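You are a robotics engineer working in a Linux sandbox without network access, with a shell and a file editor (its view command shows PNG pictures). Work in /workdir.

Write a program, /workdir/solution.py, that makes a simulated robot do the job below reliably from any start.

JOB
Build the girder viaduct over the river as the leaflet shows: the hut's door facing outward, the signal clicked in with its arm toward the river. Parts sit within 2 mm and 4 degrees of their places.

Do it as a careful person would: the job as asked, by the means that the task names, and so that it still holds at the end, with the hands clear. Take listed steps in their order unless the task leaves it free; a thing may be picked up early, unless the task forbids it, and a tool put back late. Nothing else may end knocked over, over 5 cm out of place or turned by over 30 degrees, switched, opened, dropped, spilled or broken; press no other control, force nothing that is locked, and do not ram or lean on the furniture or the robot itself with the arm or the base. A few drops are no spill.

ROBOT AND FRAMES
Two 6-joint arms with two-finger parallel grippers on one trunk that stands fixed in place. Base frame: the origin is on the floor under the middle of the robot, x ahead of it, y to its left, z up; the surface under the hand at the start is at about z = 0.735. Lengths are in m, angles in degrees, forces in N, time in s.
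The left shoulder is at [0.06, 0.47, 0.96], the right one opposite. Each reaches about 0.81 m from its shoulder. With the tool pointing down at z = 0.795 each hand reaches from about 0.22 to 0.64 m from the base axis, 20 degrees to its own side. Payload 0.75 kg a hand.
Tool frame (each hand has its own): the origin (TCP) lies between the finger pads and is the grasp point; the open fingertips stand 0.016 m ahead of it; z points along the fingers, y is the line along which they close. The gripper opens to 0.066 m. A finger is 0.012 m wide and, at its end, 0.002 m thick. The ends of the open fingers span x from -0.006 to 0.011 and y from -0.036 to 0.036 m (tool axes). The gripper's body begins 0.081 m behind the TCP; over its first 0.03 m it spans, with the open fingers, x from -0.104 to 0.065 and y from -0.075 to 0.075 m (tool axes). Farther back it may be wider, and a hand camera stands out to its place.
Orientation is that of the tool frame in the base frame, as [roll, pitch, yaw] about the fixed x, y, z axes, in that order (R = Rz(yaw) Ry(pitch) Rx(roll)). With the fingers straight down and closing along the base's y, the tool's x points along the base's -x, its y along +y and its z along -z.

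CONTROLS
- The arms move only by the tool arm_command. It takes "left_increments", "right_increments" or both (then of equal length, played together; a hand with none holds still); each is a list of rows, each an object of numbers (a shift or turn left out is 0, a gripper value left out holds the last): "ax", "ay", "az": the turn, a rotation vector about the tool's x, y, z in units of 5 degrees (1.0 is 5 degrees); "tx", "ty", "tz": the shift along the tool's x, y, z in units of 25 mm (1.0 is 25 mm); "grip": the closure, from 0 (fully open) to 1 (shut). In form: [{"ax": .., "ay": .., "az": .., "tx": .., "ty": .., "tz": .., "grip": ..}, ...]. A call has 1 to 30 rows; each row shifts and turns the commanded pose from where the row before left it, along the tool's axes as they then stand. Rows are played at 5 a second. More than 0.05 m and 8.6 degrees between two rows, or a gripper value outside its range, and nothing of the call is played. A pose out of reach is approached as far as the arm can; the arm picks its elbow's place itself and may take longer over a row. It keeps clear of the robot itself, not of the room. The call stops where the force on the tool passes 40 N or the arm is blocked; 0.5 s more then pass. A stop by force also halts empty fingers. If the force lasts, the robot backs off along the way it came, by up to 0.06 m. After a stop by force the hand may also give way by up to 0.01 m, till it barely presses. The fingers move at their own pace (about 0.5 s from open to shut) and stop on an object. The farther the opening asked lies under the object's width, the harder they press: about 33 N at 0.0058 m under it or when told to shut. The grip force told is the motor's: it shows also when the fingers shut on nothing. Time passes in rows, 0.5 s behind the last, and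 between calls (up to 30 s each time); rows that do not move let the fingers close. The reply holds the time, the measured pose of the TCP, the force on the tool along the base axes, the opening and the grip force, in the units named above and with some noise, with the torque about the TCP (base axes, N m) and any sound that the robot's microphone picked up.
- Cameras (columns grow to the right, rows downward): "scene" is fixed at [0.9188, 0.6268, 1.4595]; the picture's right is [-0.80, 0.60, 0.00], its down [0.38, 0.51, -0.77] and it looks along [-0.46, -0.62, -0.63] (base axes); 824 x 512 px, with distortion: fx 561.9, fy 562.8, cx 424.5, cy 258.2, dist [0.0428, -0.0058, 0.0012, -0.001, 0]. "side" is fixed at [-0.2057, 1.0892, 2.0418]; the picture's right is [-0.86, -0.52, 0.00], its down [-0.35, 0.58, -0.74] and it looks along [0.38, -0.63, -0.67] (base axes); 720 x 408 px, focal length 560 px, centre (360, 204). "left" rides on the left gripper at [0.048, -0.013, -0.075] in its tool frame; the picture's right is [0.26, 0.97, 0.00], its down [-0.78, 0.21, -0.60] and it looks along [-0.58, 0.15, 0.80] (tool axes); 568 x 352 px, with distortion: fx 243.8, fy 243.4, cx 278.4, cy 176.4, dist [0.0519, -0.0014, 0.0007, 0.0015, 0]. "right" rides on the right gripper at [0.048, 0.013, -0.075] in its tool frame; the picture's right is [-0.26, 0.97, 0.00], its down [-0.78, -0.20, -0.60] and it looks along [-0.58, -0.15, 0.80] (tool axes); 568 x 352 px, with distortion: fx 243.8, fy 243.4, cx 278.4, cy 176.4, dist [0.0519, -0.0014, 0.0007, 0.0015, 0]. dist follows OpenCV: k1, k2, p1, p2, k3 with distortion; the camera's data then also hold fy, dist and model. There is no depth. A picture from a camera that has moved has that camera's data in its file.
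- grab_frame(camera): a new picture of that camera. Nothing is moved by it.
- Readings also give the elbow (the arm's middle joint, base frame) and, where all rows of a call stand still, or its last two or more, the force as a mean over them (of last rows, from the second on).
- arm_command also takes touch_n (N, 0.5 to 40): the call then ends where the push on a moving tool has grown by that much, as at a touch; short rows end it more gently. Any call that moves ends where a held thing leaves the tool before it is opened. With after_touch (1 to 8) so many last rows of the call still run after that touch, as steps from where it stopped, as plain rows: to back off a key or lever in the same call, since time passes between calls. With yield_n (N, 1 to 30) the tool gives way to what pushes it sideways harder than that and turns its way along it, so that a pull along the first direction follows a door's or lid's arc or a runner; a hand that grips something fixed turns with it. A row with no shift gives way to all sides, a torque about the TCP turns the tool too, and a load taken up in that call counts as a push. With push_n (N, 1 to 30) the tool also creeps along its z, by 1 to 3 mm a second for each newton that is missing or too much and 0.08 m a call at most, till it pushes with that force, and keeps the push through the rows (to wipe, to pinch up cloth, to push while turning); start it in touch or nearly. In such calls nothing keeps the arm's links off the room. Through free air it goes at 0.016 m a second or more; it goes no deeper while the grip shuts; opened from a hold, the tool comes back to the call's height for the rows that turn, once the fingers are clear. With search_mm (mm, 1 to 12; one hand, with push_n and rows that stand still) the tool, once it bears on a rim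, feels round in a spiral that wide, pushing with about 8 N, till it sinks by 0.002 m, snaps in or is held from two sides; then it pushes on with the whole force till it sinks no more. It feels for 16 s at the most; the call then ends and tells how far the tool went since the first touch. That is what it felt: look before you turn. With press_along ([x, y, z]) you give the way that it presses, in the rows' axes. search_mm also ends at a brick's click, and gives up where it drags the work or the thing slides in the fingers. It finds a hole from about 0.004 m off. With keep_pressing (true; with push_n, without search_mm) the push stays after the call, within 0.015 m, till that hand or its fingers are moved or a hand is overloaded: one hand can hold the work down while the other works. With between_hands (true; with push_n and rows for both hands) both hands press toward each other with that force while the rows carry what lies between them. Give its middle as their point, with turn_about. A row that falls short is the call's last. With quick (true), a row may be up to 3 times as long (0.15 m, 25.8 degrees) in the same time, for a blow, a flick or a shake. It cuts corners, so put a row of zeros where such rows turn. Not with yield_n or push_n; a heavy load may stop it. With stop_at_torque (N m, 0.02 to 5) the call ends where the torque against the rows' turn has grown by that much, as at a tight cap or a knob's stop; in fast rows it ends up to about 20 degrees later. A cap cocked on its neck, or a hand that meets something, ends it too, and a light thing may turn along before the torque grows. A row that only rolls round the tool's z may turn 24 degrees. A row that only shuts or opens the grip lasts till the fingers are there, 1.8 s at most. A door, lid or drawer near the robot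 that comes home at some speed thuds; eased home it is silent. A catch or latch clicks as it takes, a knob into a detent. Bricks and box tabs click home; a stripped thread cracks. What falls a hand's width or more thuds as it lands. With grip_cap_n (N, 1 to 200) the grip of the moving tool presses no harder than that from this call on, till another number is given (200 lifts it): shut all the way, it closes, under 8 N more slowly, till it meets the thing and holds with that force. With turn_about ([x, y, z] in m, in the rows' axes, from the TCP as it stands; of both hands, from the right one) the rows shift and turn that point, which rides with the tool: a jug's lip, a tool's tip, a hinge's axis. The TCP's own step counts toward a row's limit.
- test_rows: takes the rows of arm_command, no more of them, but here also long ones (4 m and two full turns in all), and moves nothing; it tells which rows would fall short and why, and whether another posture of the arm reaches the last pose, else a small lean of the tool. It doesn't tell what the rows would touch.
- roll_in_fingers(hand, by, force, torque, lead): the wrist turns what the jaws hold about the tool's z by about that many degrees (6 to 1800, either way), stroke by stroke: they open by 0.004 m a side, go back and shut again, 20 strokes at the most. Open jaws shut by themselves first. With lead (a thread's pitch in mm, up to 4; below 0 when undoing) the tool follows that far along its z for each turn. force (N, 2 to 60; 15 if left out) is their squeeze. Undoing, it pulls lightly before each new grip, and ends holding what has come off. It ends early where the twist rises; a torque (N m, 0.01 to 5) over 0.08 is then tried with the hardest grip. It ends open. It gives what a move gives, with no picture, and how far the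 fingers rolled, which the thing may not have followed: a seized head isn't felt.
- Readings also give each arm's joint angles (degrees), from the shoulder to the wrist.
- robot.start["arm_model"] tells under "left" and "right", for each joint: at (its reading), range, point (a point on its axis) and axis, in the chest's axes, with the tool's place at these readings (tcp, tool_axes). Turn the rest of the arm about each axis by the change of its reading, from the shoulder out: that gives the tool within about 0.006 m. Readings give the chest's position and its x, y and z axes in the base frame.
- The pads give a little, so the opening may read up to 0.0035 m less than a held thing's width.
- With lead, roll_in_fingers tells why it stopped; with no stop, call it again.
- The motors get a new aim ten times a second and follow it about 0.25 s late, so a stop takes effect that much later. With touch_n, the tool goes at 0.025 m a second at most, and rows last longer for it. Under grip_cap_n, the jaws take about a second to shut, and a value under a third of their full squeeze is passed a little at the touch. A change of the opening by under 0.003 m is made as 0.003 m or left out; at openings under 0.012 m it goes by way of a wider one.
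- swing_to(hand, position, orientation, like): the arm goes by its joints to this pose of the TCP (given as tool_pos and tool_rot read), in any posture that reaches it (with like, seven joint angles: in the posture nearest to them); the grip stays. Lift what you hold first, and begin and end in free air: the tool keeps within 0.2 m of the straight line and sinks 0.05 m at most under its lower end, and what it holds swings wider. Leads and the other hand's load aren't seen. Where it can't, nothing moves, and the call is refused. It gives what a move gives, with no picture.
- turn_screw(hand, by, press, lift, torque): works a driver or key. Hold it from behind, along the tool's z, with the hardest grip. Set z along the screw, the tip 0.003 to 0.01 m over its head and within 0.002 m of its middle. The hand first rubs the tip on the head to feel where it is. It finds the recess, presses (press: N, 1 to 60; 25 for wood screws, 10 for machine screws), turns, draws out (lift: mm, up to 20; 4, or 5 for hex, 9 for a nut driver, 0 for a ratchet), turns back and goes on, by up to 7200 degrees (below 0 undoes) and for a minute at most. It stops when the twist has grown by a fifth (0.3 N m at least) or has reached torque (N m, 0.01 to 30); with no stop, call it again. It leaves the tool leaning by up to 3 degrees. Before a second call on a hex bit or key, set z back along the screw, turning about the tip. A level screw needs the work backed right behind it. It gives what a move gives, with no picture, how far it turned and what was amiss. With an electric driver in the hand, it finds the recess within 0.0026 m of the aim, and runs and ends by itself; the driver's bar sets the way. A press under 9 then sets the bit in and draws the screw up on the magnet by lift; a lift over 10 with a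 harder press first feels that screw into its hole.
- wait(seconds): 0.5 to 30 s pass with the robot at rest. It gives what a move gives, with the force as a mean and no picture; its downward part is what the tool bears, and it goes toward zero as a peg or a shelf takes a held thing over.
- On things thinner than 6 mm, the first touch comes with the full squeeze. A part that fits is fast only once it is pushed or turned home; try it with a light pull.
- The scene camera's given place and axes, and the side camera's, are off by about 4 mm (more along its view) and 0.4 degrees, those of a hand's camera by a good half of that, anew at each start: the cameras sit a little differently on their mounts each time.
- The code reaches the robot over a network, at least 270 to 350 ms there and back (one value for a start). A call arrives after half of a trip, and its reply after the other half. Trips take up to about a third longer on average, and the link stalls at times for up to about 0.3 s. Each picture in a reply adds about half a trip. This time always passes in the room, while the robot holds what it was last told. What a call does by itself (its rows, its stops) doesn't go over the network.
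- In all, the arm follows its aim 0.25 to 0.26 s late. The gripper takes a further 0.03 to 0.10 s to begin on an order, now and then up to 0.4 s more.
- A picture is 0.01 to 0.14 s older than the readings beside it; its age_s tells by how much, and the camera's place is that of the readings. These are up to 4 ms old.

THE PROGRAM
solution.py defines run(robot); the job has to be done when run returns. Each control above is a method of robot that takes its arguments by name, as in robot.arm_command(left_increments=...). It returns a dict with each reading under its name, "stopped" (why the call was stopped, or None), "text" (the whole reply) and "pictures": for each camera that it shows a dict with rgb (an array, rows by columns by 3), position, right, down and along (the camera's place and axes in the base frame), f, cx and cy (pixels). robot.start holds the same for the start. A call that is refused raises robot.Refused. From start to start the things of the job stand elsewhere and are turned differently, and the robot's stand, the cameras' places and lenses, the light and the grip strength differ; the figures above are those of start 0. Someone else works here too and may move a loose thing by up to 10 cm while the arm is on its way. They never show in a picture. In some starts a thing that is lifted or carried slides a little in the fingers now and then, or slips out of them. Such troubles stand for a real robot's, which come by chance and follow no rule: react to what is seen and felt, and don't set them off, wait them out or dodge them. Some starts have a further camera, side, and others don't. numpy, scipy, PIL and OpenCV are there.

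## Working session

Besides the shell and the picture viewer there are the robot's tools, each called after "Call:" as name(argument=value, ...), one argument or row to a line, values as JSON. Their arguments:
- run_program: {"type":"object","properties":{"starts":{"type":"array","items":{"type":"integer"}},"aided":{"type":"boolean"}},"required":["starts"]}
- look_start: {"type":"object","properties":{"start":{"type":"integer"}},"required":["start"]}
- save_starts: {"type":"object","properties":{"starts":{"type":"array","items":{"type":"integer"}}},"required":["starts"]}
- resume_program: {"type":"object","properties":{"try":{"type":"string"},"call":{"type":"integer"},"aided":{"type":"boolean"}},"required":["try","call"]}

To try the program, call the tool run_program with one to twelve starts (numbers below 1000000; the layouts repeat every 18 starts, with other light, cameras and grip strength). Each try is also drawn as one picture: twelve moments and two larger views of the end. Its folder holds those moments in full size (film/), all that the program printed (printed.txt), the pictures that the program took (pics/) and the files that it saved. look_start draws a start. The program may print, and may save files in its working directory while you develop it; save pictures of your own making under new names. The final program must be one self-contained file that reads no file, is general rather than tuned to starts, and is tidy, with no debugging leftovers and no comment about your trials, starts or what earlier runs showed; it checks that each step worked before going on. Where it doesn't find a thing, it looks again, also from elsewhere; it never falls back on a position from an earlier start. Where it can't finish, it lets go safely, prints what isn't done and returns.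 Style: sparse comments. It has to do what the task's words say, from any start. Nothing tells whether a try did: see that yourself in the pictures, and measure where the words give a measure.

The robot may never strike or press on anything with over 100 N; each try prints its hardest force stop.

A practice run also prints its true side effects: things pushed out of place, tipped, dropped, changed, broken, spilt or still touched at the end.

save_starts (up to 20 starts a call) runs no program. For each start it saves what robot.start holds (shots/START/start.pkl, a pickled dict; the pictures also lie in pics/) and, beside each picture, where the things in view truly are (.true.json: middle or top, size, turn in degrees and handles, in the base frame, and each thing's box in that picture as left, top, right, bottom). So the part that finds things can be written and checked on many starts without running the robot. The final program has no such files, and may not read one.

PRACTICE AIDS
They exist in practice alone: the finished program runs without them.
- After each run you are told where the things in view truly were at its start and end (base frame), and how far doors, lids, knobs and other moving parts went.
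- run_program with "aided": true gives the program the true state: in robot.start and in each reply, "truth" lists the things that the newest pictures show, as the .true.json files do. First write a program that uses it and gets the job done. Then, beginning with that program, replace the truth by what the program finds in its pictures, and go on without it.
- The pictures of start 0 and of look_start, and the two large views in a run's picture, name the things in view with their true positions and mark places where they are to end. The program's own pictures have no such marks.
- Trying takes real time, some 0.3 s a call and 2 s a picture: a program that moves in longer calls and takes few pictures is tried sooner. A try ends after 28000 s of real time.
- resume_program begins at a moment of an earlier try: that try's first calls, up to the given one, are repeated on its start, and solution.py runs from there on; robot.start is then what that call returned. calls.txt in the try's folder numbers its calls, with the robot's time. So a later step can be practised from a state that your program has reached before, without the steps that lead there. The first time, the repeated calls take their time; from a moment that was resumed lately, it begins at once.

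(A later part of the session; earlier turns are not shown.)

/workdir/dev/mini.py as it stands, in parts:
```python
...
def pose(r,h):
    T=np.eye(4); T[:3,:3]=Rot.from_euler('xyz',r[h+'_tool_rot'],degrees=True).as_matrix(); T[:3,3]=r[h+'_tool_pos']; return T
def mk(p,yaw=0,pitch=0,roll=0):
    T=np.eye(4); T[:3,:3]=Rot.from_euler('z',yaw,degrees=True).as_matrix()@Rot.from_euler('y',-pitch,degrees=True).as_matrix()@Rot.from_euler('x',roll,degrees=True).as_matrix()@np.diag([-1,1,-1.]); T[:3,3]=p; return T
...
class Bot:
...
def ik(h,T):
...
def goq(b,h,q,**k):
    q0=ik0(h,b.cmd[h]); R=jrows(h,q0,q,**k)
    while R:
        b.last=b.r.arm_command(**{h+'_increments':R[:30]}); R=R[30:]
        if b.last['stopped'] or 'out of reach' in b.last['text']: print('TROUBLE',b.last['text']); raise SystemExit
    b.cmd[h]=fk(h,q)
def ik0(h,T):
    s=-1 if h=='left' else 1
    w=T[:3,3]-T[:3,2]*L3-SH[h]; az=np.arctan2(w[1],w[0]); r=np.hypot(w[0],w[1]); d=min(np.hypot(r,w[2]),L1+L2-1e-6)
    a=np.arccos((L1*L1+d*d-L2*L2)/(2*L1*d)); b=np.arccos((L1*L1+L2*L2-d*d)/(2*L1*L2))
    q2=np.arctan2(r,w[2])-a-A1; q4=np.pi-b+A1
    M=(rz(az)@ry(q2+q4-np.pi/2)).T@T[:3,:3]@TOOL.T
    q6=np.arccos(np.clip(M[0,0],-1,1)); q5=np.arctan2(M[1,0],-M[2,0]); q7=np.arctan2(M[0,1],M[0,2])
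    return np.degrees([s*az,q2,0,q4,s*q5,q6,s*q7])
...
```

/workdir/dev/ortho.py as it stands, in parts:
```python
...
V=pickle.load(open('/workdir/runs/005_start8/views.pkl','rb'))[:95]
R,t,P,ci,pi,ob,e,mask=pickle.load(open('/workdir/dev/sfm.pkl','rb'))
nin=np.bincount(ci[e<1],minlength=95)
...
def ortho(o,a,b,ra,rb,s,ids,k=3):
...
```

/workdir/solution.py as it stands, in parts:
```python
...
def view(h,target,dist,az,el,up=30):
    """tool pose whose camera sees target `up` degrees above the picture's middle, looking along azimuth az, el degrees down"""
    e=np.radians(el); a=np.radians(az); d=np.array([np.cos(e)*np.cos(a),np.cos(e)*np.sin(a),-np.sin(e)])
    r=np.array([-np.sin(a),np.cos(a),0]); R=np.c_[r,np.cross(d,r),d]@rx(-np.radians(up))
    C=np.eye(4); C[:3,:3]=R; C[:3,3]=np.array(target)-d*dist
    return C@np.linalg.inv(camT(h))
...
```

Call:
run_program(
  starts=[8],
)

```text
start 8: the program ran to its end; ended at 257 s after 208 calls; force stops 0; side effects: none; picture: runs/007_start8/film.png
truly, at the start (base frame, m): tall pier middle [0.475, 0.296, 0.78], turned -113.0 degrees; low pier middle [0.576, 0.294, 0.772], turned -16.0 degrees; abutment middle [0.585, -0.3, 0.78], turned -103.0 degrees; abutment middle [0.366, -0.407, 0.78], turned 82.0 degrees; long girder middle [0.295, -0.05, 0.757], turned -90.0 degrees; short girder middle [0.295, 0.09, 0.757], turned -90.0 degrees; short girder middle [0.295, -0.19, 0.757], turned -90.0 degrees; long girder middle [0.343, -0.05, 0.757], turned -90.0 degrees; short girder middle [0.348, 0.198, 0.757], turned -93.0 degrees; short girder middle [0.343, -0.19, 0.757], turned -90.0 degrees; long track deck middle [0.266, 0.294, 0.75], turned -91.0 degrees; short track deck middle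 [0.322, -0.297, 0.75], turned 83.0 degrees; short track deck middle [0.54, -0.412, 0.75], turned 81.0 degrees; brick hut middle [0.385, 0.308, 0.765], turned 132.0 degrees; semaphore signal middle [0.39, 0.198, 0.798], turned -90.0 degrees; river scene middle [0.455, -0.05, 0.766], turned -90.0 degrees
truly, at the end (base frame, m): tall pier middle [0.475, 0.296, 0.78], turned -113.0 degrees; low pier middle [0.576, 0.294, 0.772], turned -16.0 degrees; abutment middle [0.585, -0.3, 0.78], turned -103.0 degrees; abutment middle [0.366, -0.407, 0.78], turned 82.0 degrees; long girder middle [0.295, -0.05, 0.757], turned -90.0 degrees; short girder middle [0.295, 0.09, 0.757], turned -90.0 degrees; short girder middle [0.295, -0.19, 0.757], turned -90.0 degrees; long girder middle [0.343, -0.05, 0.757], turned -90.0 degrees; short girder middle [0.348, 0.198, 0.757], turned -93.0 degrees; short girder middle [0.343, -0.19, 0.757], turned -90.0 degrees; long track deck middle [0.266, 0.294, 0.75], turned -91.0 degrees; short track deck middle [0.322, -0.297, 0.75], turned 83.0 degrees; short track deck middle [0.54, -0.412, 0.75], turned 81.0 degrees; brick hut middle [0.385, 0.308, 0.765], turned 132.0 degrees; semaphore signal middle [0.39, 0.198, 0.798], turned -90.0 degrees; river scene middle [0.455, -0.05, 0.766], turned -90.0 degrees
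```

```bash
cd /workdir; python3 - <<'E'
import sys,glob,pickle; sys.path.insert(0,'/workdir/dev')
from mini import *
import cv2
np.set_printoptions(suppress=True,precision=2,linewidth=170)
V=pickle.load(open('/workdir/runs/007_start8/exp.pkl','rb')); h='left'
qc=np.array([np.delete(ik0(h,v[2]),2) for v in V]); qm=np.array([np.delete(ik0(h,pose(v[1],h)),2) for v in V]); qr=np.array([np.delete(v[1][h+'_joint angles'],2) for v in V])
pc=np.array([v[2][:3,3]*1000 for v in V]); pm=np.array([pose(v[1],h)[:3,3]*1000 for v in V])
im=np.full((1080,1500,3),255,np.uint8); x=10+np.arange(len(V))*7
for j in range(6):
    for Q,col in ((qc,(0,0,0)),(qr,(0,0,255))):
        Y=Q[:,j]-qc[0,j]; Y=Y.copy(); Y[178:]-=(qc[178:,j]-qc[177,j])
        cv2.polylines(im,[np.c_[x,j*130+100-Y*45].astype(np.int32)],False,col,1,cv2.LINE_AA)
for j in range(3):
    cv2.polylines(im,[np.c_[x,850+j*80-((pm-pc)[:,j]-(pm-pc)[0,j])*10].astype(np.int32)],False,(255,0,0),1,cv2.LINE_AA)
for i in range(1,len(V)):
    if V[i][0]!=V[i-1][0]: cv2.line(im,(x[i],0),(x[i],1080),(200,200,200)); cv2.putText(im,V[i][0],(x[i],12),0,.4,0)
cv2.imwrite('/workdir/dev/a.png',im)
print(np.diff([v[1]['clock'] for v in V])[[3,10,22,30,180,195]])
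E
```

```text
[1.4 1.  2.1 1.1 2.4 1.1]
```

View /workdir/dev/a.png

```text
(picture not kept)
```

```bash
cd /workdir; python3 - <<'E'
import sys,glob,pickle; sys.path.insert(0,'/workdir/dev')
from mini import *
import cv2
np.set_printoptions(suppress=True,precision=2,linewidth=170)
V=pickle.load(open('/workdir/runs/007_start8/exp.pkl','rb')); h='left'
qc=np.array([ik0(h,v[2]) for v in V]); qm=np.array([ik0(h,pose(v[1],h)) for v in V])
ec=np.array([Rot.from_matrix(v[2][:3,:3]).as_euler('xyz',degrees=True) for v in V]); em=np.array([v[1]['left_tool_rot'] for v in V])
ec[:,0]%=360; em[:,0]%=360
im=np.full((640,1500,3),255,np.uint8); x=10+np.arange(len(V))*7
for j in range(3):
    for Q,col in ((ec,(0,0,0)),(em,(0,0,255))):
        Y=Q[:178,j]-ec[:178,j].mean()
        cv2.polylines(im,[np.c_[x[:178],j*200+120-Y*55].astype(np.int32)],False,col,1,cv2.LINE_AA)
for i in range(1,len(V)):
    if V[i][0]!=V[i-1][0]: cv2.line(im,(x[i],0),(x[i],1080),(200,200,200)); cv2.putText(im,V[i][0],(x[i],12),0,.4,0)
cv2.imwrite('/workdir/dev/a.png',im)
for i in range(56,76): print(ec[i],em[i],V[i][1]['left_joint angles'],V[i][1]['left_contact_force'])
E
```

```text
[180.    35.    89.72] [180.4  34.9  89.7] [39.8, 43.4, 0.0, 67.1, 34.7, 51.5, -68.4] [-2.4, 2.5, -0.1]
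[180.    35.    89.76] [180.4  34.9  89.7] [39.8, 43.4, 0.0, 67.1, 34.7, 51.5, -68.4] [-2.9, 2.5, -0.3]
[180.09  34.96  89.76] [180.4  34.9  89.7] [39.8, 43.4, 0.0, 67.1, 34.7, 51.5, -68.4] [2.2, -3.1, -0.5]
[180.19  34.93  89.76] [180.4  34.9  89.7] [39.7, 43.3, 0.0, 67.1, 34.7, 51.5, -68.4] [2.6, -3.1, 0.1]
[180.28  34.89  89.76] [180.4  34.9  89.7] [39.7, 43.3, 0.0, 67.2, 34.7, 51.5, -68.4] [2.1, -1.3, -0.5]
[180.37  34.85  89.76] [180.4  34.8  89.6] [39.7, 43.3, 0.0, 67.3, 34.7, 51.5, -68.6] [5.7, -4.6, -0.6]
[180.46  34.82  89.76] [180.5  34.9  89.7] [39.6, 43.3, 0.0, 67.3, 34.9, 51.6, -68.8] [0.6, -1.1, 0.5]
[180.56  34.78  89.76] [180.5  34.9  89.7] [39.6, 43.3, 0.0, 67.3, 34.9, 51.6, -68.8] [1.0, -1.1, -0.5]
[180.65  34.74  89.76] [181.1  34.7  89.7] [39.6, 43.3, 0.0, 67.3, 34.9, 52.2, -68.7] [-4.3, 2.8, -1.2]
[180.74  34.71  89.76] [181.1  34.7  89.7] [39.6, 43.3, 0.0, 67.3, 34.9, 52.2, -68.7] [-1.9, 3.1, -0.6]
[180.84  34.67  89.76] [181.1  34.8  89.7] [39.6, 43.3, 0.0, 67.3, 34.9, 52.2, -68.7] [0.5, -1.1, -0.4]
[180.93  34.63  89.76] [181.1  34.8  89.7] [39.6, 43.3, 0.0, 67.3, 34.9, 52.2, -68.7] [2.1, -1.8, -0.8]
[181.02  34.6   89.76] [181.1  34.8  89.7] [39.6, 43.3, 0.0, 67.3, 34.9, 52.2, -68.7] [2.1, -2.0, 0.5]
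[181.11  34.56  89.75] [181.1  34.8  89.8] [39.6, 43.3, 0.0, 67.3, 34.9, 52.2, -68.7] [2.0, -1.1, -0.5]
[181.21  34.52  89.75] [181.7  34.6  89.9] [39.6, 43.3, 0.0, 67.3, 35.0, 52.8, -68.6] [-2.5, 2.9, -0.7]
[181.3   34.49  89.75] [181.7  34.6  89.9] [39.6, 43.3, 0.0, 67.2, 35.0, 52.8, -68.6] [-5.7, 3.6, -0.1]
[181.39  34.45  89.75] [181.7  34.6  89.9] [39.6, 43.3, 0.0, 67.2, 35.0, 52.8, -68.6] [2.9, -2.3, -1.0]
[181.48  34.41  89.75] [181.7  34.6  89.9] [39.6, 43.3, 0.0, 67.3, 35.0, 52.8, -68.6] [3.9, -2.6, -0.1]
[181.58  34.38  89.75] [181.7  34.6  89.9] [39.6, 43.3, 0.0, 67.3, 35.0, 52.8, -68.6] [4.4, -3.6, -0.2]
[181.67  34.34  89.75] [181.8  34.6  90.1] [39.6, 43.3, 0.0, 67.5, 35.0, 52.6, -68.6] [7.1, -5.6, -0.8]
```

View /workdir/dev/a.png

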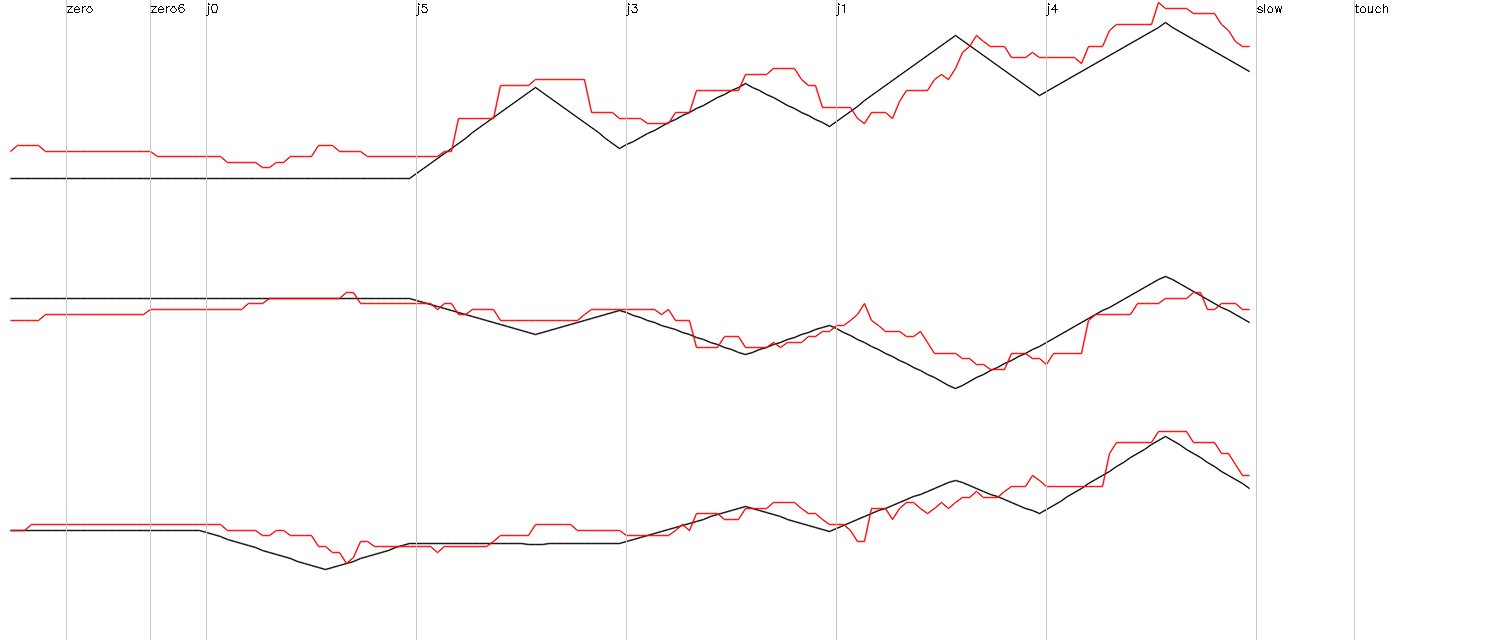

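```bash
cd /workdir; cat dev/mini.py > solution.py; cat >> solution.py <<'E'
import sys
def run(robot):
    sys.stdout=open('log.txt','w',buffering=1)
    b=Bot(robot); out=[]; h='left'
    def do(tag,R):
        b.last=robot.arm_command(left_increments=R)
        for r in R:
            D=np.eye(4); D[:3,3]=[r.get(k,0)*.025 for k in('tx','ty','tz')]; D[:3,:3]=Rot.from_rotvec([r.get(k,0)*5 for k in('ax','ay','az')],degrees=True).as_matrix(); b.cmd[h]=b.cmd[h]@D
        out.append((tag,b.last,b.cmd[h].copy()))
    goq(b,'right',ik('right',mk([0.3,-0.45,1.05])))
    q=ik(h,mk([0.56,0.47,0.87],0,0)); goq(b,h,q); robot.wait(seconds=20)
    for i in range(44): do('az',[dict(az=.016 if i<24 else -.016)])
    for i in range(30): do('azx',[dict(az=.6),dict(az=-.6+.016)])
    for i in range(44): do('ax',[dict(ax=.016 if i<24 else -.016)])
    for i in range(44): do('ty',[dict(ty=.008 if i<24 else -.008)])
    for i in range(24): do('tyx',[dict(ty=-.2),dict(ty=0.),dict(ty=.208)])
    pickle.dump(out,open('exp.pkl','wb'))
E
```

```text
(no output)
```

Call:
run_program(
  starts=[8],
)

```text
start 8: the program ran to its end; ended at 242 s after 189 calls; force stops 0; side effects: none; picture: runs/008_start8/film.png
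truly, at the start (base frame, m): tall pier middle [0.475, 0.296, 0.78], turned -113.0 degrees; low pier middle [0.576, 0.294, 0.772], turned -16.0 degrees; abutment middle [0.585, -0.3, 0.78], turned -103.0 degrees; abutment middle [0.366, -0.407, 0.78], turned 82.0 degrees; long girder middle [0.295, -0.05, 0.757], turned -90.0 degrees; short girder middle [0.295, 0.09, 0.757], turned -90.0 degrees; short girder middle [0.295, -0.19, 0.757], turned -90.0 degrees; long girder middle [0.343, -0.05, 0.757], turned -90.0 degrees; short girder middle [0.348, 0.198, 0.757], turned -93.0 degrees; short girder middle [0.343, -0.19, 0.757], turned -90.0 degrees; long track deck middle [0.266, 0.294, 0.75], turned -91.0 degrees; short track deck middle [0.322, -0.297, 0.75], turned 83.0 degrees; short track deck middle [0.54, -0.412, 0.75], turned 81.0 degrees; brick hut middle [0.385, 0.308, 0.765], turned 132.0 degrees; semaphore signal middle [0.39, 0.198, 0.798], turned -90.0 degrees; river scene middle [0.455, -0.05, 0.766], turned -90.0 degrees
truly, at the end (base frame, m): tall pier middle [0.475, 0.296, 0.78], turned -113.0 degrees; low pier middle [0.576, 0.294, 0.772], turned -16.0 degrees; abutment middle [0.585, -0.3, 0.78], turned -103.0 degrees; abutment middle [0.366, -0.407, 0.78], turned 82.0 degrees; long girder middle [0.295, -0.05, 0.757], turned -90.0 degrees; short girder middle [0.295, 0.09, 0.757], turned -90.0 degrees; short girder middle [0.295, -0.19, 0.757], turned -90.0 degrees; long girder middle [0.343, -0.05, 0.757], turned -90.0 degrees; short girder middle [0.348, 0.198, 0.757], turned -93.0 degrees; short girder middle [0.343, -0.19, 0.757], turned -90.0 degrees; long track deck middle [0.266, 0.294, 0.75], turned -91.0 degrees; short track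 deck middle [0.322, -0.297, 0.75], turned 83.0 degrees; short track deck middle [0.54, -0.412, 0.75], turned 81.0 degrees; brick hut middle [0.385, 0.308, 0.765], turned 132.0 degrees; semaphore signal middle [0.39, 0.198, 0.798], turned -90.0 degrees; green club t-shirt middle [0.383, -0.58, 0.765], its own corners (two of the hem, then the upper outer ends) [[0.306, -0.559, 0.737], [0.372, -0.609, 0.74], [0.371, -0.666, 0.736], [0.328, -0.491, 0.736]], the middle of its top edge [0.482, -0.605, 0.744], 18% lying open
```

```bash
cd /workdir; python3 - <<'E'
import sys,glob,pickle; sys.path.insert(0,'/workdir/dev')
from mini import *
import cv2
V=pickle.load(open('/workdir/runs/008_start8/exp.pkl','rb')); h='left'
ec=np.array([Rot.from_matrix(v[2][:3,:3]).as_euler('xyz',degrees=True) for v in V]); em=np.array([v[1]['left_tool_rot'] for v in V])
for e in (ec,em): e[:,[0,2]]%=360
pc=np.array([v[2][:3,3]*1000 for v in V]); pm=np.array([pose(v[1],h)[:3,3]*1000 for v in V]); F=np.array([v[1]['left_contact_force'] for v in V])
im=np.full((800,1400,3),255,np.uint8); x=10+np.arange(len(V))*7
for y0,a,b,s in ((200,ec[:,2],em[:,2],-45),(380,ec[:,0],em[:,0],-45),(580,pc[:,1],pm[:,1],20),(740,F[:,1]*0,F[:,1],5)):
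    for Q,col in ((a,(0,0,0)),(b,(0,0,255))): cv2.polylines(im,[np.c_[x,y0-(Q-a[0])*s*np.sign((a.mean()-a[0])*s+1e-9)].astype(np.int32)],False,col,1,cv2.LINE_AA)
for i in range(1,len(V)):
    if V[i][0]!=V[i-1][0]: cv2.line(im,(x[i],0),(x[i],1080),(200,200,200)); cv2.putText(im,V[i][0],(x[i],12),0,.4,0)
cv2.imwrite('/workdir/dev/a.png',im)
E
```

```text
(no output)
```

View /workdir/dev/a.png

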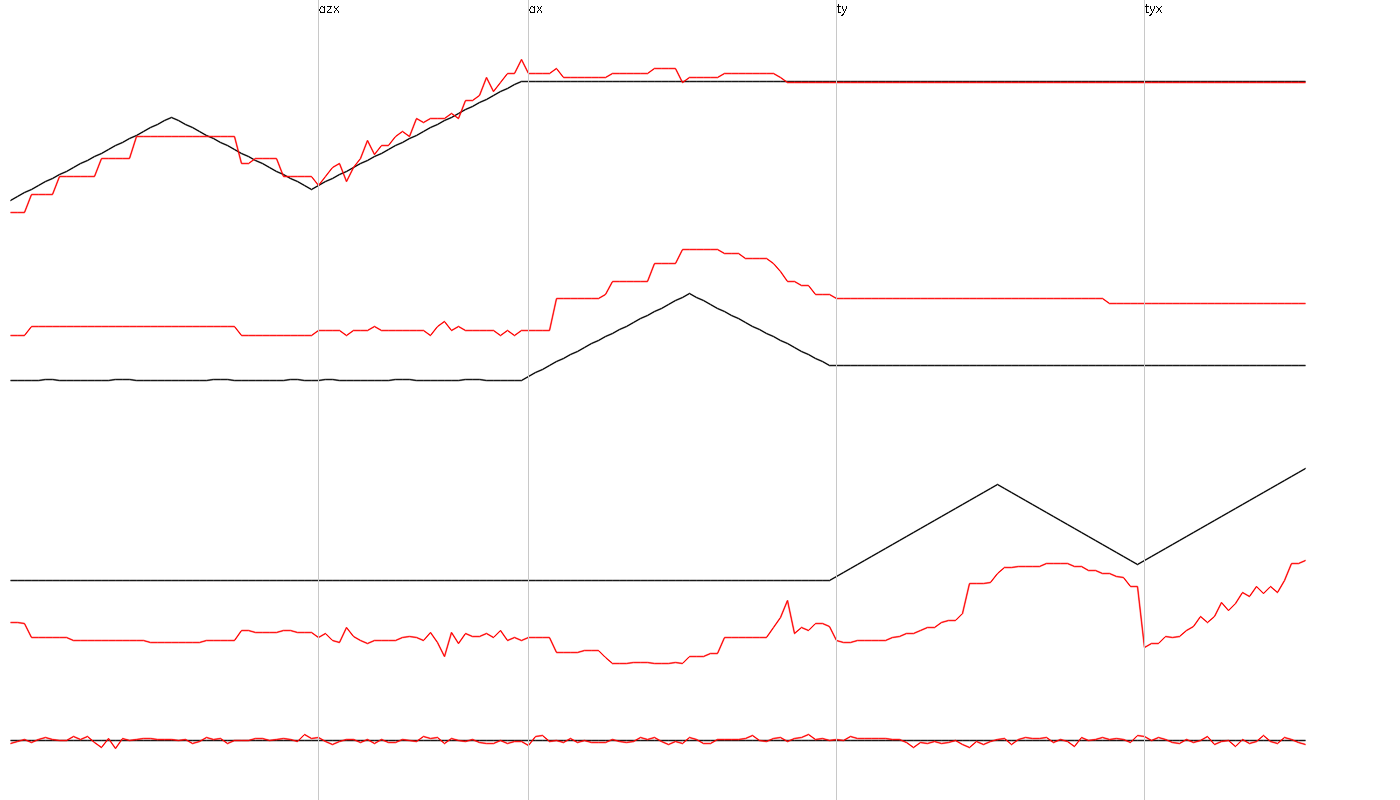

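```bash
cd /workdir
mkdir -p src; cat > src/a_math.py <<'E'
"""Builds the girder viaduct. Lengths are in mm and angles in radians, unless a name says otherwise."""
import itertools

import cv2
import numpy as np
from scipy.spatial.transform import Rotation

DEG = np.pi / 180
UP = np.array([0.0, 0.0, 1.0])
HANDS = ("left", "right")


# ---------------------------------------------------------------- rigid motions

def unit(v):
    return v / (np.linalg.norm(v, axis=-1, keepdims=True) + 1e-12)


def rot(axis, angle):
    """Rotation matrices about the x (0), y (1) or z (2) axis."""
    angle = np.asarray(angle, float)
    R = np.zeros(angle.shape + (3, 3))
    i, j = (axis + 1) % 3, (axis + 2) % 3
    R[..., axis, axis] = 1
    R[..., i, i] = R[..., j, j] = np.cos(angle)
    R[..., j, i] = np.sin(angle)
    R[..., i, j] = -R[..., j, i]
    return R


def expm(w):
    return Rotation.from_rotvec(w).as_matrix()


def logm(R):
    return Rotation.from_matrix(R).as_rotvec()


def frame(R=None, p=(0, 0, 0)):
    R = np.eye(3) if R is None else np.asarray(R)
    p = np.asarray(p, float)
    T = np.zeros(np.broadcast_shapes(R.shape[:-2], p.shape[:-1]) + (4, 4))
    T[..., :3, :3], T[..., :3, 3], T[..., 3, 3] = R, p, 1
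    return T


def inv(T):
    R = np.swapaxes(T[..., :3, :3], -1, -2)
    return frame(R, -(R @ T[..., :3, 3:])[..., 0])


def apply(T, points):
    return points @ np.swapaxes(T[..., :3, :3], -1, -2) + T[..., None, :3, 3]


def shifted(T, d):
    T = T.copy()
    T[..., :3, 3] += d
    return T


def nudged(T, d):
    """T shifted by d[:3] and turned about its own origin by d[3:], both in the outer frame."""
    return frame(expm(d[3:]) @ T[:3, :3], T[:3, 3] + d[:3])


def offset(A, B):
    """The d for which nudged(A, d) is B."""
    return np.r_[B[:3, 3] - A[:3, 3], logm(B[:3, :3] @ A[:3, :3].T)]


def carry(r):
    """Turns a nudge at one point into the same motion at a point r further on."""
    A = np.eye(6)
    A[:3, 3:] = np.cross(np.eye(3), r).T
    return A


def twice(R):
    return np.kron(np.eye(2), R)


def spread(mm, deg):
    return np.diag(np.r_[np.broadcast_to(mm, 3), np.broadcast_to(deg, 3) * DEG] ** 2)


def squared(R):
    u, _, v = np.linalg.svd(R)
    return u @ v
E
cat > src/c_solids.py <<'E'


# ---------------------------------------------------------------- solid models

CORNERS = np.array(list(itertools.product((0, 1), repeat=3)))
FACES = np.array([(0, 1, 3, 2), (4, 6, 7, 5), (0, 4, 5, 1), (2, 3, 7, 6), (0, 2, 6, 4), (1, 5, 7, 3)])
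EDGES = np.array([(a, a | bit) for bit in (4, 2, 1) for a in range(8) if not a & bit])


def box(x, y, z):
    """Corners of a box; a plain number stands for a width centred on 0."""
    spans = [sorted(s) if np.ndim(s) else (-s / 2, s / 2) for s in (x, y, z)]
    return np.array([[spans[k][c[k]] for k in range(3)] for c in CORNERS], float)


def loft(x0, y0, z0, x1, y1, z1):
    """A solid between two level rectangles."""
    v = box(x0, y0, (z0, z0))
    v[1::2] = box(x1, y1, (z1, z1))[1::2]
    return v


def about(centre, width):
    return centre - width / 2, centre + width / 2


def planes_of(solids):
    quads = solids[:, FACES]
    n = unit(np.cross(quads[:, :, 2] - quads[:, :, 0], quads[:, :, 3] - quads[:, :, 1]))
    middle = quads.mean(2)
    n *= np.sign(((middle - solids.mean(1)[:, None]) * n).sum(-1))[..., None]
    return n, (n * middle).sum(-1)


class Model:
    """A union of six-faced convex solids, each given as (corners, material[, has edges worth tracking])."""

    def __init__(self, pieces, step=1.5):
        self.solids = np.array([p[0] for p in pieces])
        self.material = np.array([MATERIALS.index(p[1]) for p in pieces])
        self.normals, self.offsets = planes_of(self.solids)
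        self.low, self.high = self.solids.min((0, 1)), self.solids.max((0, 1))
        self.middle = (self.low + self.high) / 2
        self.radius = np.linalg.norm(self.high - self.middle)
        self.step = step
        self.sample_edges([len(p) < 3 or p[2] for p in pieces])
        self.sample_faces()

    def inside(self, points):
        """The material at each point, or -1."""
        out = np.full(len(points), -1)
        for n, d, m in zip(self.normals, self.offsets, self.material):
            out[(points @ n.T < d).all(1)] = m
        return out

    def sample_edges(self, tracked):
        rows = []
        for s in np.nonzero(tracked)[0]:
            for a, b in EDGES:
                length = np.linalg.norm(self.solids[s, a] - self.solids[s, b])
                count = int(length / self.step) if length > 2.4 else 0
                rows += [(s, a, b, (k + 0.5) / count, k, min(k + 0.5, count - k - 0.5) * length / count)
                         for k in range(count)]
        rows = np.array(rows, float).reshape(-1, 6)
        s, a, b = rows[:, :3].astype(int).T
        A, B = self.solids[s, a], self.solids[s, b]
        points, along = A + (B - A) * rows[:, 3:4], unit(B - A)
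        u = unit(np.cross(along, np.eye(3)[np.abs(along).argmin(1)]))
        turn = (np.arange(24) + 0.5) * np.pi / 12
        ring = u[:, None] * np.cos(turn)[:, None] + np.cross(along, u)[:, None] * np.sin(turn)[:, None]
        around = self.inside((points[:, None] + 0.1 * ring).reshape(-1, 3)).reshape(-1, 24)
        filled = (around >= 0).sum(1)
        mixed = np.where(around < 0, 99, around).min(1) != around.max(1)
        keep = (filled > 0) & (filled < 24) & (mixed | (np.abs(filled - 12) > 1))
        key = np.round(points / (0.6 * self.step)) @ (1, 1e3, 1e6) + np.abs(along).argmax(1) / 4
        keep = np.nonzero(keep)[0]
        keep = np.sort(keep[np.unique(key[keep], return_index=True)[1]])
        self.source = rows[keep]
        self.points, self.along = points[keep], along[keep]
        self.rank, self.to_end = rows[keep, 4].astype(int), rows[keep, 5]
        self.line = np.unique(rows[keep, :3] @ (64, 8, 1), return_inverse=True)[1]

    def sample_faces(self):
        rng = np.random.default_rng(0)
        quads = self.solids[:, FACES].reshape(-1, 4, 3)
        area = np.linalg.norm(np.cross(quads[:, 2] - quads[:, 0], quads[:, 3] - quads[:, 1]), axis=1)
        face = rng.choice(len(quads), 2500, p=area / area.sum())
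        q, (a, b) = quads[face], rng.random((2, 2500, 1))
        points = (q[:, 0] * (1 - a) + q[:, 1] * a) * (1 - b) + (q[:, 3] * (1 - a) + q[:, 2] * a) * b
        normal = self.normals.reshape(-1, 3)[face]
        outer = np.nonzero(self.inside(points + 0.1 * normal) < 0)[0][:900]
        self.skin, self.skin_normal = points[outer], normal[outer]
        self.skin_material = self.material[face[outer] // 6]


class Stage:
    """Posed models as one camera sees them; casts rays through pixels."""

    def __init__(self, view, posed):
        self.view = view
        world = inv(view.pose)
        solids, normals, offsets, owner, material = [], [], [], [], []
        for k, (model, T) in enumerate(posed):
            T = world @ T
            solids.append(apply(T, model.solids))
            normals.append(model.normals @ T[:3, :3].T)
            offsets.append(model.offsets + normals[-1] @ T[:3, 3])
            owner.append(np.full(len(model.solids), k))
            material.append(model.material)
        solids = np.concatenate(solids)
        z = solids[..., 2:]
        near = z.min((1, 2)) < 1
        xy = solids[..., :2] / np.maximum(z, 1e-3)
        low, high = xy.min(1), xy.max(1)
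        low[near], high[near] = -9, 9
        keep = (z.max((1, 2)) > 1) & (low < 1.5).all(1) & (high > -1.5).all(1)
        self.low, self.high = low[keep].astype(np.float32), high[keep].astype(np.float32)
        self.normals = np.concatenate(normals)[keep].astype(np.float32)
        self.offsets = np.concatenate(offsets)[keep].astype(np.float32)
        self.owner = np.r_[np.concatenate(owner)[keep], -1]
        self.material = np.r_[np.concatenate(material)[keep], -1]

    def cast(self, pixels):
        """For each pixel the depth, the solid and the face that it shows (solid -1: none)."""
        rays = self.view.rays(pixels).astype(np.float32)
        x, y = rays[:, :1], rays[:, 1:2]
        i, s = np.nonzero((x >= self.low[:, 0]) & (x <= self.high[:, 0]) & (y >= self.low[:, 1]) & (y <= self.high[:, 1]))
        slope = np.einsum("nfk,nk->nf", self.normals[s], rays[i]) + np.float32(1e-9)
        t = self.offsets[s] / slope
        entry = np.where(slope < 0, t, -1e9)
        face = entry.argmax(1)
        entry = entry[np.arange(len(s)), face]
        hit = np.nonzero((entry < np.where(slope > 0, t, 1e9).min(1)) & (entry > 1))[0]
        hit = hit[np.argsort(-entry[hit])]
        depth, solid, side = np.full(len(rays), 1e5), np.full(len(rays), -1), np.zeros(len(rays), int)
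        depth[i[hit]], solid[i[hit]], side[i[hit]] = entry[hit], s[hit], face[hit]
        return depth, solid, side

    def tones(self, solid, side):
        """The expected tone of these faces, lit from above; zero where nothing is modelled."""
        tone = TONES[self.material[solid]].copy()
        if len(self.normals):
            tone[:, 0] += SIDE_SHADE * (1 - np.maximum(self.normals[solid, side] @ self.view.pose[2, :3], 0))
        return tone * (solid >= 0)[:, None]
E
cat > dev/cad.py <<'E'
# parametric models for fitting
P0=dict(
 r_l=372,r_w=124,z_bank=32,z_riv=8,z_ter=24,u1=-136,u2=-108,z2=14,u3=-98,u4=8,u5=22,z5=17,u6=38,u7=82,u8=120,
 ab_u=157,ab_l=38.2,ab_w=51.2,ab_d=5,pi_u=62,pi_l=20.2,pi_w=41.2,pt_d=5,pl_d=5,hut_u=-158,hut_v=-46,hut_pl=31.2,hut_pw=20.2,hut_d=5,sg_u=156,sg_v=-47,sg_p=14.6,sg_d=9,
 sh_x=19,sh_y=40,cap_x=28,cap_y=52,cap_h=10,sl_d=5,sl_in=9,sl_out=18.2,web=1.2,web_d=1,
 ab_x0=-18.5,ab_x1=18.5,ab_y=50,ab_wall=-4,ab_step=48,ab_floor=43,ab_top=66,ab_par=20.5,ab_h=72,ab_sl_in=9,ab_sl_out=18.2,ab_cap=38,ab_capx=19.5,ab_capy=52.5,ab_s0=-14,ab_s1=-8,ab_sw=3,ab_sl=30,ab_sh=1,
 gl=122,gs=87,g_w=8,g_h=22,g_f=1.6,g_web=3,pin=3,pin_h=4,
 dl=123,ds=87,d_w=44,d_h=12,d_wall=2,d_fl=4,rail=8.5,rail_w=1,rail_h=7,sleep_l=30,sleep_w=3,sleep_h=5,sleep_s=8.7,sleep_sl=8.8,hole=4.6,hole_y=13.5,
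 h_x=30,h_y=19,h_z=30,h_rx=32,h_ry=22,h_rz=38,h_ez=30,ch_x=10,ch_y=2,ch_w=4,ch_z=43,do_0=-11,do_1=-3,do_z0=5,do_z1=24,wi_0=2,wi_1=12,wi_z0=14,wi_z1=24,
 s_b=14,s_bh=18,s_p=4.5,s_ph=102,s_a0=-22,s_a1=5,s_az0=90,s_az1=95,s_ay=-3,
 b_u=380,b_v0=-200,b_v1=310,b_rim=4,b_h=9,ho_w=3.5,ho_h=4,ho_gap=.6,ho_v0=-160,ho_v1=-112,ho_u=140,sh_u=-248,sh_v=-65,sh_in=15,sh_w=3.5,sh_h=4,
 cl_w=7,cl_h=6,cl_l=130,cl_e=25,cl_gap=.5,cl_l2=60,
)
def pieces(name,p):
    g=type('P',(),p)
    if name=='river':
        us=[-g.r_l/2,g.u1,g.u2,g.u3,g.u4,g.u5,g.u6,g.u7,g.u8,g.r_l/2]; zs=[g.z_bank,g.z_bank,g.z2,g.z_riv,g.z_riv,g.z5,g.z_ter,g.z_ter,g.z_bank,g.z_bank]
        pk=[(about(g.hut_u,g.hut_pl),about(g.hut_v,g.hut_pw),g.hut_d),(about(-g.ab_u,g.ab_l),about(0,g.ab_w),g.ab_d),(about(-g.pi_u,g.pi_l),about(0,g.pi_w),g.pt_d),(about(g.pi_u,g.pi_l),about(0,g.pi_w),g.pl_d),(about(g.sg_u,g.sg_p),about(g.sg_v,g.sg_p),g.sg_d),(about(g.ab_u,g.ab_l),about(0,g.ab_w),g.ab_d)]
        out=[]
        for i in range(9):
            u0,u1,z0,z1=us[i],us[i+1],zs[i],zs[i+1]; mat='water' if i==3 else 'grass'; v=-g.r_w/2
            for pu,pv,d in [pk[k] for k in {0:(0,1),3:(2,),6:(3,),8:(4,5)}.get(i,())]:
                out+=[(box((u0,u1),(v,pv[0]),(0,z0)),mat),(box((u0,pu[0]),pv,(0,z0)),mat),(box((pu[1],u1),pv,(0,z0)),mat),(box(pu,pv,(0,z0-d)),'mud' if i==3 else 'plaster')]; v=pv[1]
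            b=box((u0,u1),(v,g.r_w/2),(0,z0)); b[5::2,2]=z1; out.append((b,mat))
        for u,v,z in ((-157,52,32),(-112,50,18),(-120,-47,22),(30,-50,20),(108,50,29),(150,50,32)): out.append((box(about(u,14),about(v,14),(z-4,z+11)),'bush',False))
        return out
    if name in('tall','low'):
        H=72 if name=='tall' else 56
        out=[(box(g.sh_x,g.sh_y,(0,H-g.cap_h)),'stone'),(box(g.cap_x,g.cap_y,(H-g.cap_h,H-g.sl_d)),'cap'),(box(g.cap_x,2*g.sl_in,(H-g.sl_d,H)),'cap')]
        for s in(-1,1): out+=[(box(g.cap_x,(s*g.sl_out,s*g.cap_y/2),(H-g.sl_d,H)),'cap'),(box(g.web,(s*g.sl_in,s*g.sl_out),(H-g.sl_d,H-g.web_d)),'cap')]
        return out
    if name=='abut':
        out=[(box((g.ab_x0,g.ab_x1),g.ab_y,(0,g.ab_cap)),'stone'),(box((g.ab_x0,g.ab_x1),g.ab_y,(g.ab_cap,g.ab_floor)),'cap'),(box((g.ab_x0,g.ab_wall),g.ab_y,(g.ab_floor,g.ab_top)),'cap'),(box((g.ab_wall,g.ab_x1),2*g.ab_sl_in,(g.ab_floor,g.ab_step)),'cap')]
        for s in(-1,1): out+=[(box((g.ab_wall,g.ab_x1),(s*g.ab_sl_out,s*g.ab_y/2),(g.ab_floor,g.ab_step)),'cap'),(box((g.ab_x0,g.ab_wall),(s*g.ab_par,s*g.ab_y/2),(g.ab_top,g.ab_h)),'cap'),(box((g.ab_x0,g.ab_wall),about(s*g.rail,g.rail_w),(g.ab_top+g.ab_sh,g.ab_top+3)),'rail',False)]
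        for x in (g.ab_s0,g.ab_s1): out.append((box(about(x,g.ab_sw),g.ab_sl,(g.ab_top,g.ab_top+g.ab_sh)),'sleeper'))
        return out
    if name in('lgird','sgird'):
        L,m=(g.gl,'red') if name=='lgird' else (g.gs,'blue')
        return [(box(L,g.g_w,(0,g.g_f)),m),(box(L,g.g_w,(g.g_h-g.g_f,g.g_h)),m),(box(L-2*g.g_f,g.g_web,(g.g_f,g.g_h-g.g_f)),m,False),(box(g.pin,g.pin,(g.g_h,g.g_h+g.pin_h)),m)]+[(box((s*L/2,s*(L/2-g.g_f)),g.g_w,(g.g_f,g.g_h-g.g_f)),m) for s in(-1,1)]
    if name in('ldeck','sdeck'):
        L,n,sp=(g.dl,14,g.sleep_sl) if name=='ldeck' else (g.ds,10,g.sleep_s); w=g.d_w/2-g.d_wall
        out=[(box(L,2*w,(0,g.d_fl)),'ballast')]
        for s in(-1,1): out+=[(box(L,(s*w,s*g.d_w/2),(0,g.d_h)),'iron'),(box(L,about(s*g.rail,g.rail_w),(g.sleep_h,g.rail_h)),'rail',False),(box(g.hole,about(s*g.hole_y,g.hole),(g.d_fl,g.d_fl+.2)),'black')]
        return out+[(box(about((k-(n-1)/2)*sp,g.sleep_w),g.sleep_l,(g.d_fl,g.sleep_h)),'sleeper') for k in range(n)]
    if name=='hut':
        y=-g.h_y/2
        return [(box(g.h_x,g.h_y,(0,g.h_ez)),'brick'),(loft(g.h_rx,g.h_ry,g.h_ez,g.h_rx,.05,g.h_rz),'slate'),(box(about(g.ch_x,g.ch_w),about(g.ch_y,g.ch_w),(g.h_ez+3,g.ch_z)),'brick'),
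          (box((g.do_0,g.do_1),(y-.3,y),(g.do_z0,g.do_z1)),'door'),(box((g.wi_0,g.wi_1),(y-.3,y),(g.wi_z0,g.wi_z1)),'white'),(box((g.wi_0+1.2,g.wi_1-1.2),(y-.4,y),(g.wi_z0+1.2,g.wi_z1-1.2)),'slate',False)]
    if name=='signal':
        return [(box(g.s_b,g.s_b,(0,g.s_bh)),'black'),(box(g.s_p,g.s_p,(g.s_bh,g.s_ph)),'white'),(box(3,3,(g.s_ph,108)),'black',False),(box((g.s_a0,g.s_a1),about(g.s_ay,1.2),(g.s_az0,g.s_az1)),'red')]
    if name=='board':
        out=[(box(2*g.b_u,(g.b_v0,g.b_v1),(-g.b_h,-.5)),'wood'),(box(2*(g.b_u-g.b_rim),(g.b_v0+g.b_rim,g.b_v1-g.b_rim),(-.5,0)),'mat')]
        def ring(u,v,l,w,t,h): return [(box(about(u,l+2*t),(v+s*w/2,v+s*(w/2+t)),(0,h)),'wood') for s in(-1,1)]+[(box((u+s*l/2,u+s*(l/2+t)),about(v,w),(0,h)),'wood') for s in(-1,1)]
        for v in(g.ho_v0,g.ho_v1):
            for u,L in((-g.ho_u,87),(0,122),(g.ho_u,87)): out+=ring(u,v,L+2*g.ho_gap,8+2*g.ho_gap,g.ho_w,g.ho_h)
        out+=ring(g.sh_u,g.sh_v,g.sh_in,g.sh_in,g.sh_w,g.sh_h)
        for s in(-1,1): out+=[(box(2*(g.cl_l if s>0 else g.cl_l2),(s*(62+g.cl_gap),s*(62+g.cl_gap+g.cl_w)),(0,g.cl_h)),'wood'),(box((s*(186+g.cl_gap),s*(186+g.cl_gap+g.cl_w)),2*g.cl_e,(0,g.cl_h)),'wood')]
        return out
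E
cat > /tmp/o.py <<'E'
import sys; sys.path.insert(0,'/workdir/dev')
from ortho import *
from PIL import Image
ids=[i for i in range(95) if nin[i]>25]
im=ortho([455,-50,746],[0,-1,0],[1,0,0],(-400,400),(-220,150),2,ids,4); Image.fromarray(im).save('/workdir/dev/a.png')
E
python3 /tmp/o.py
```

```text
(no output)
```

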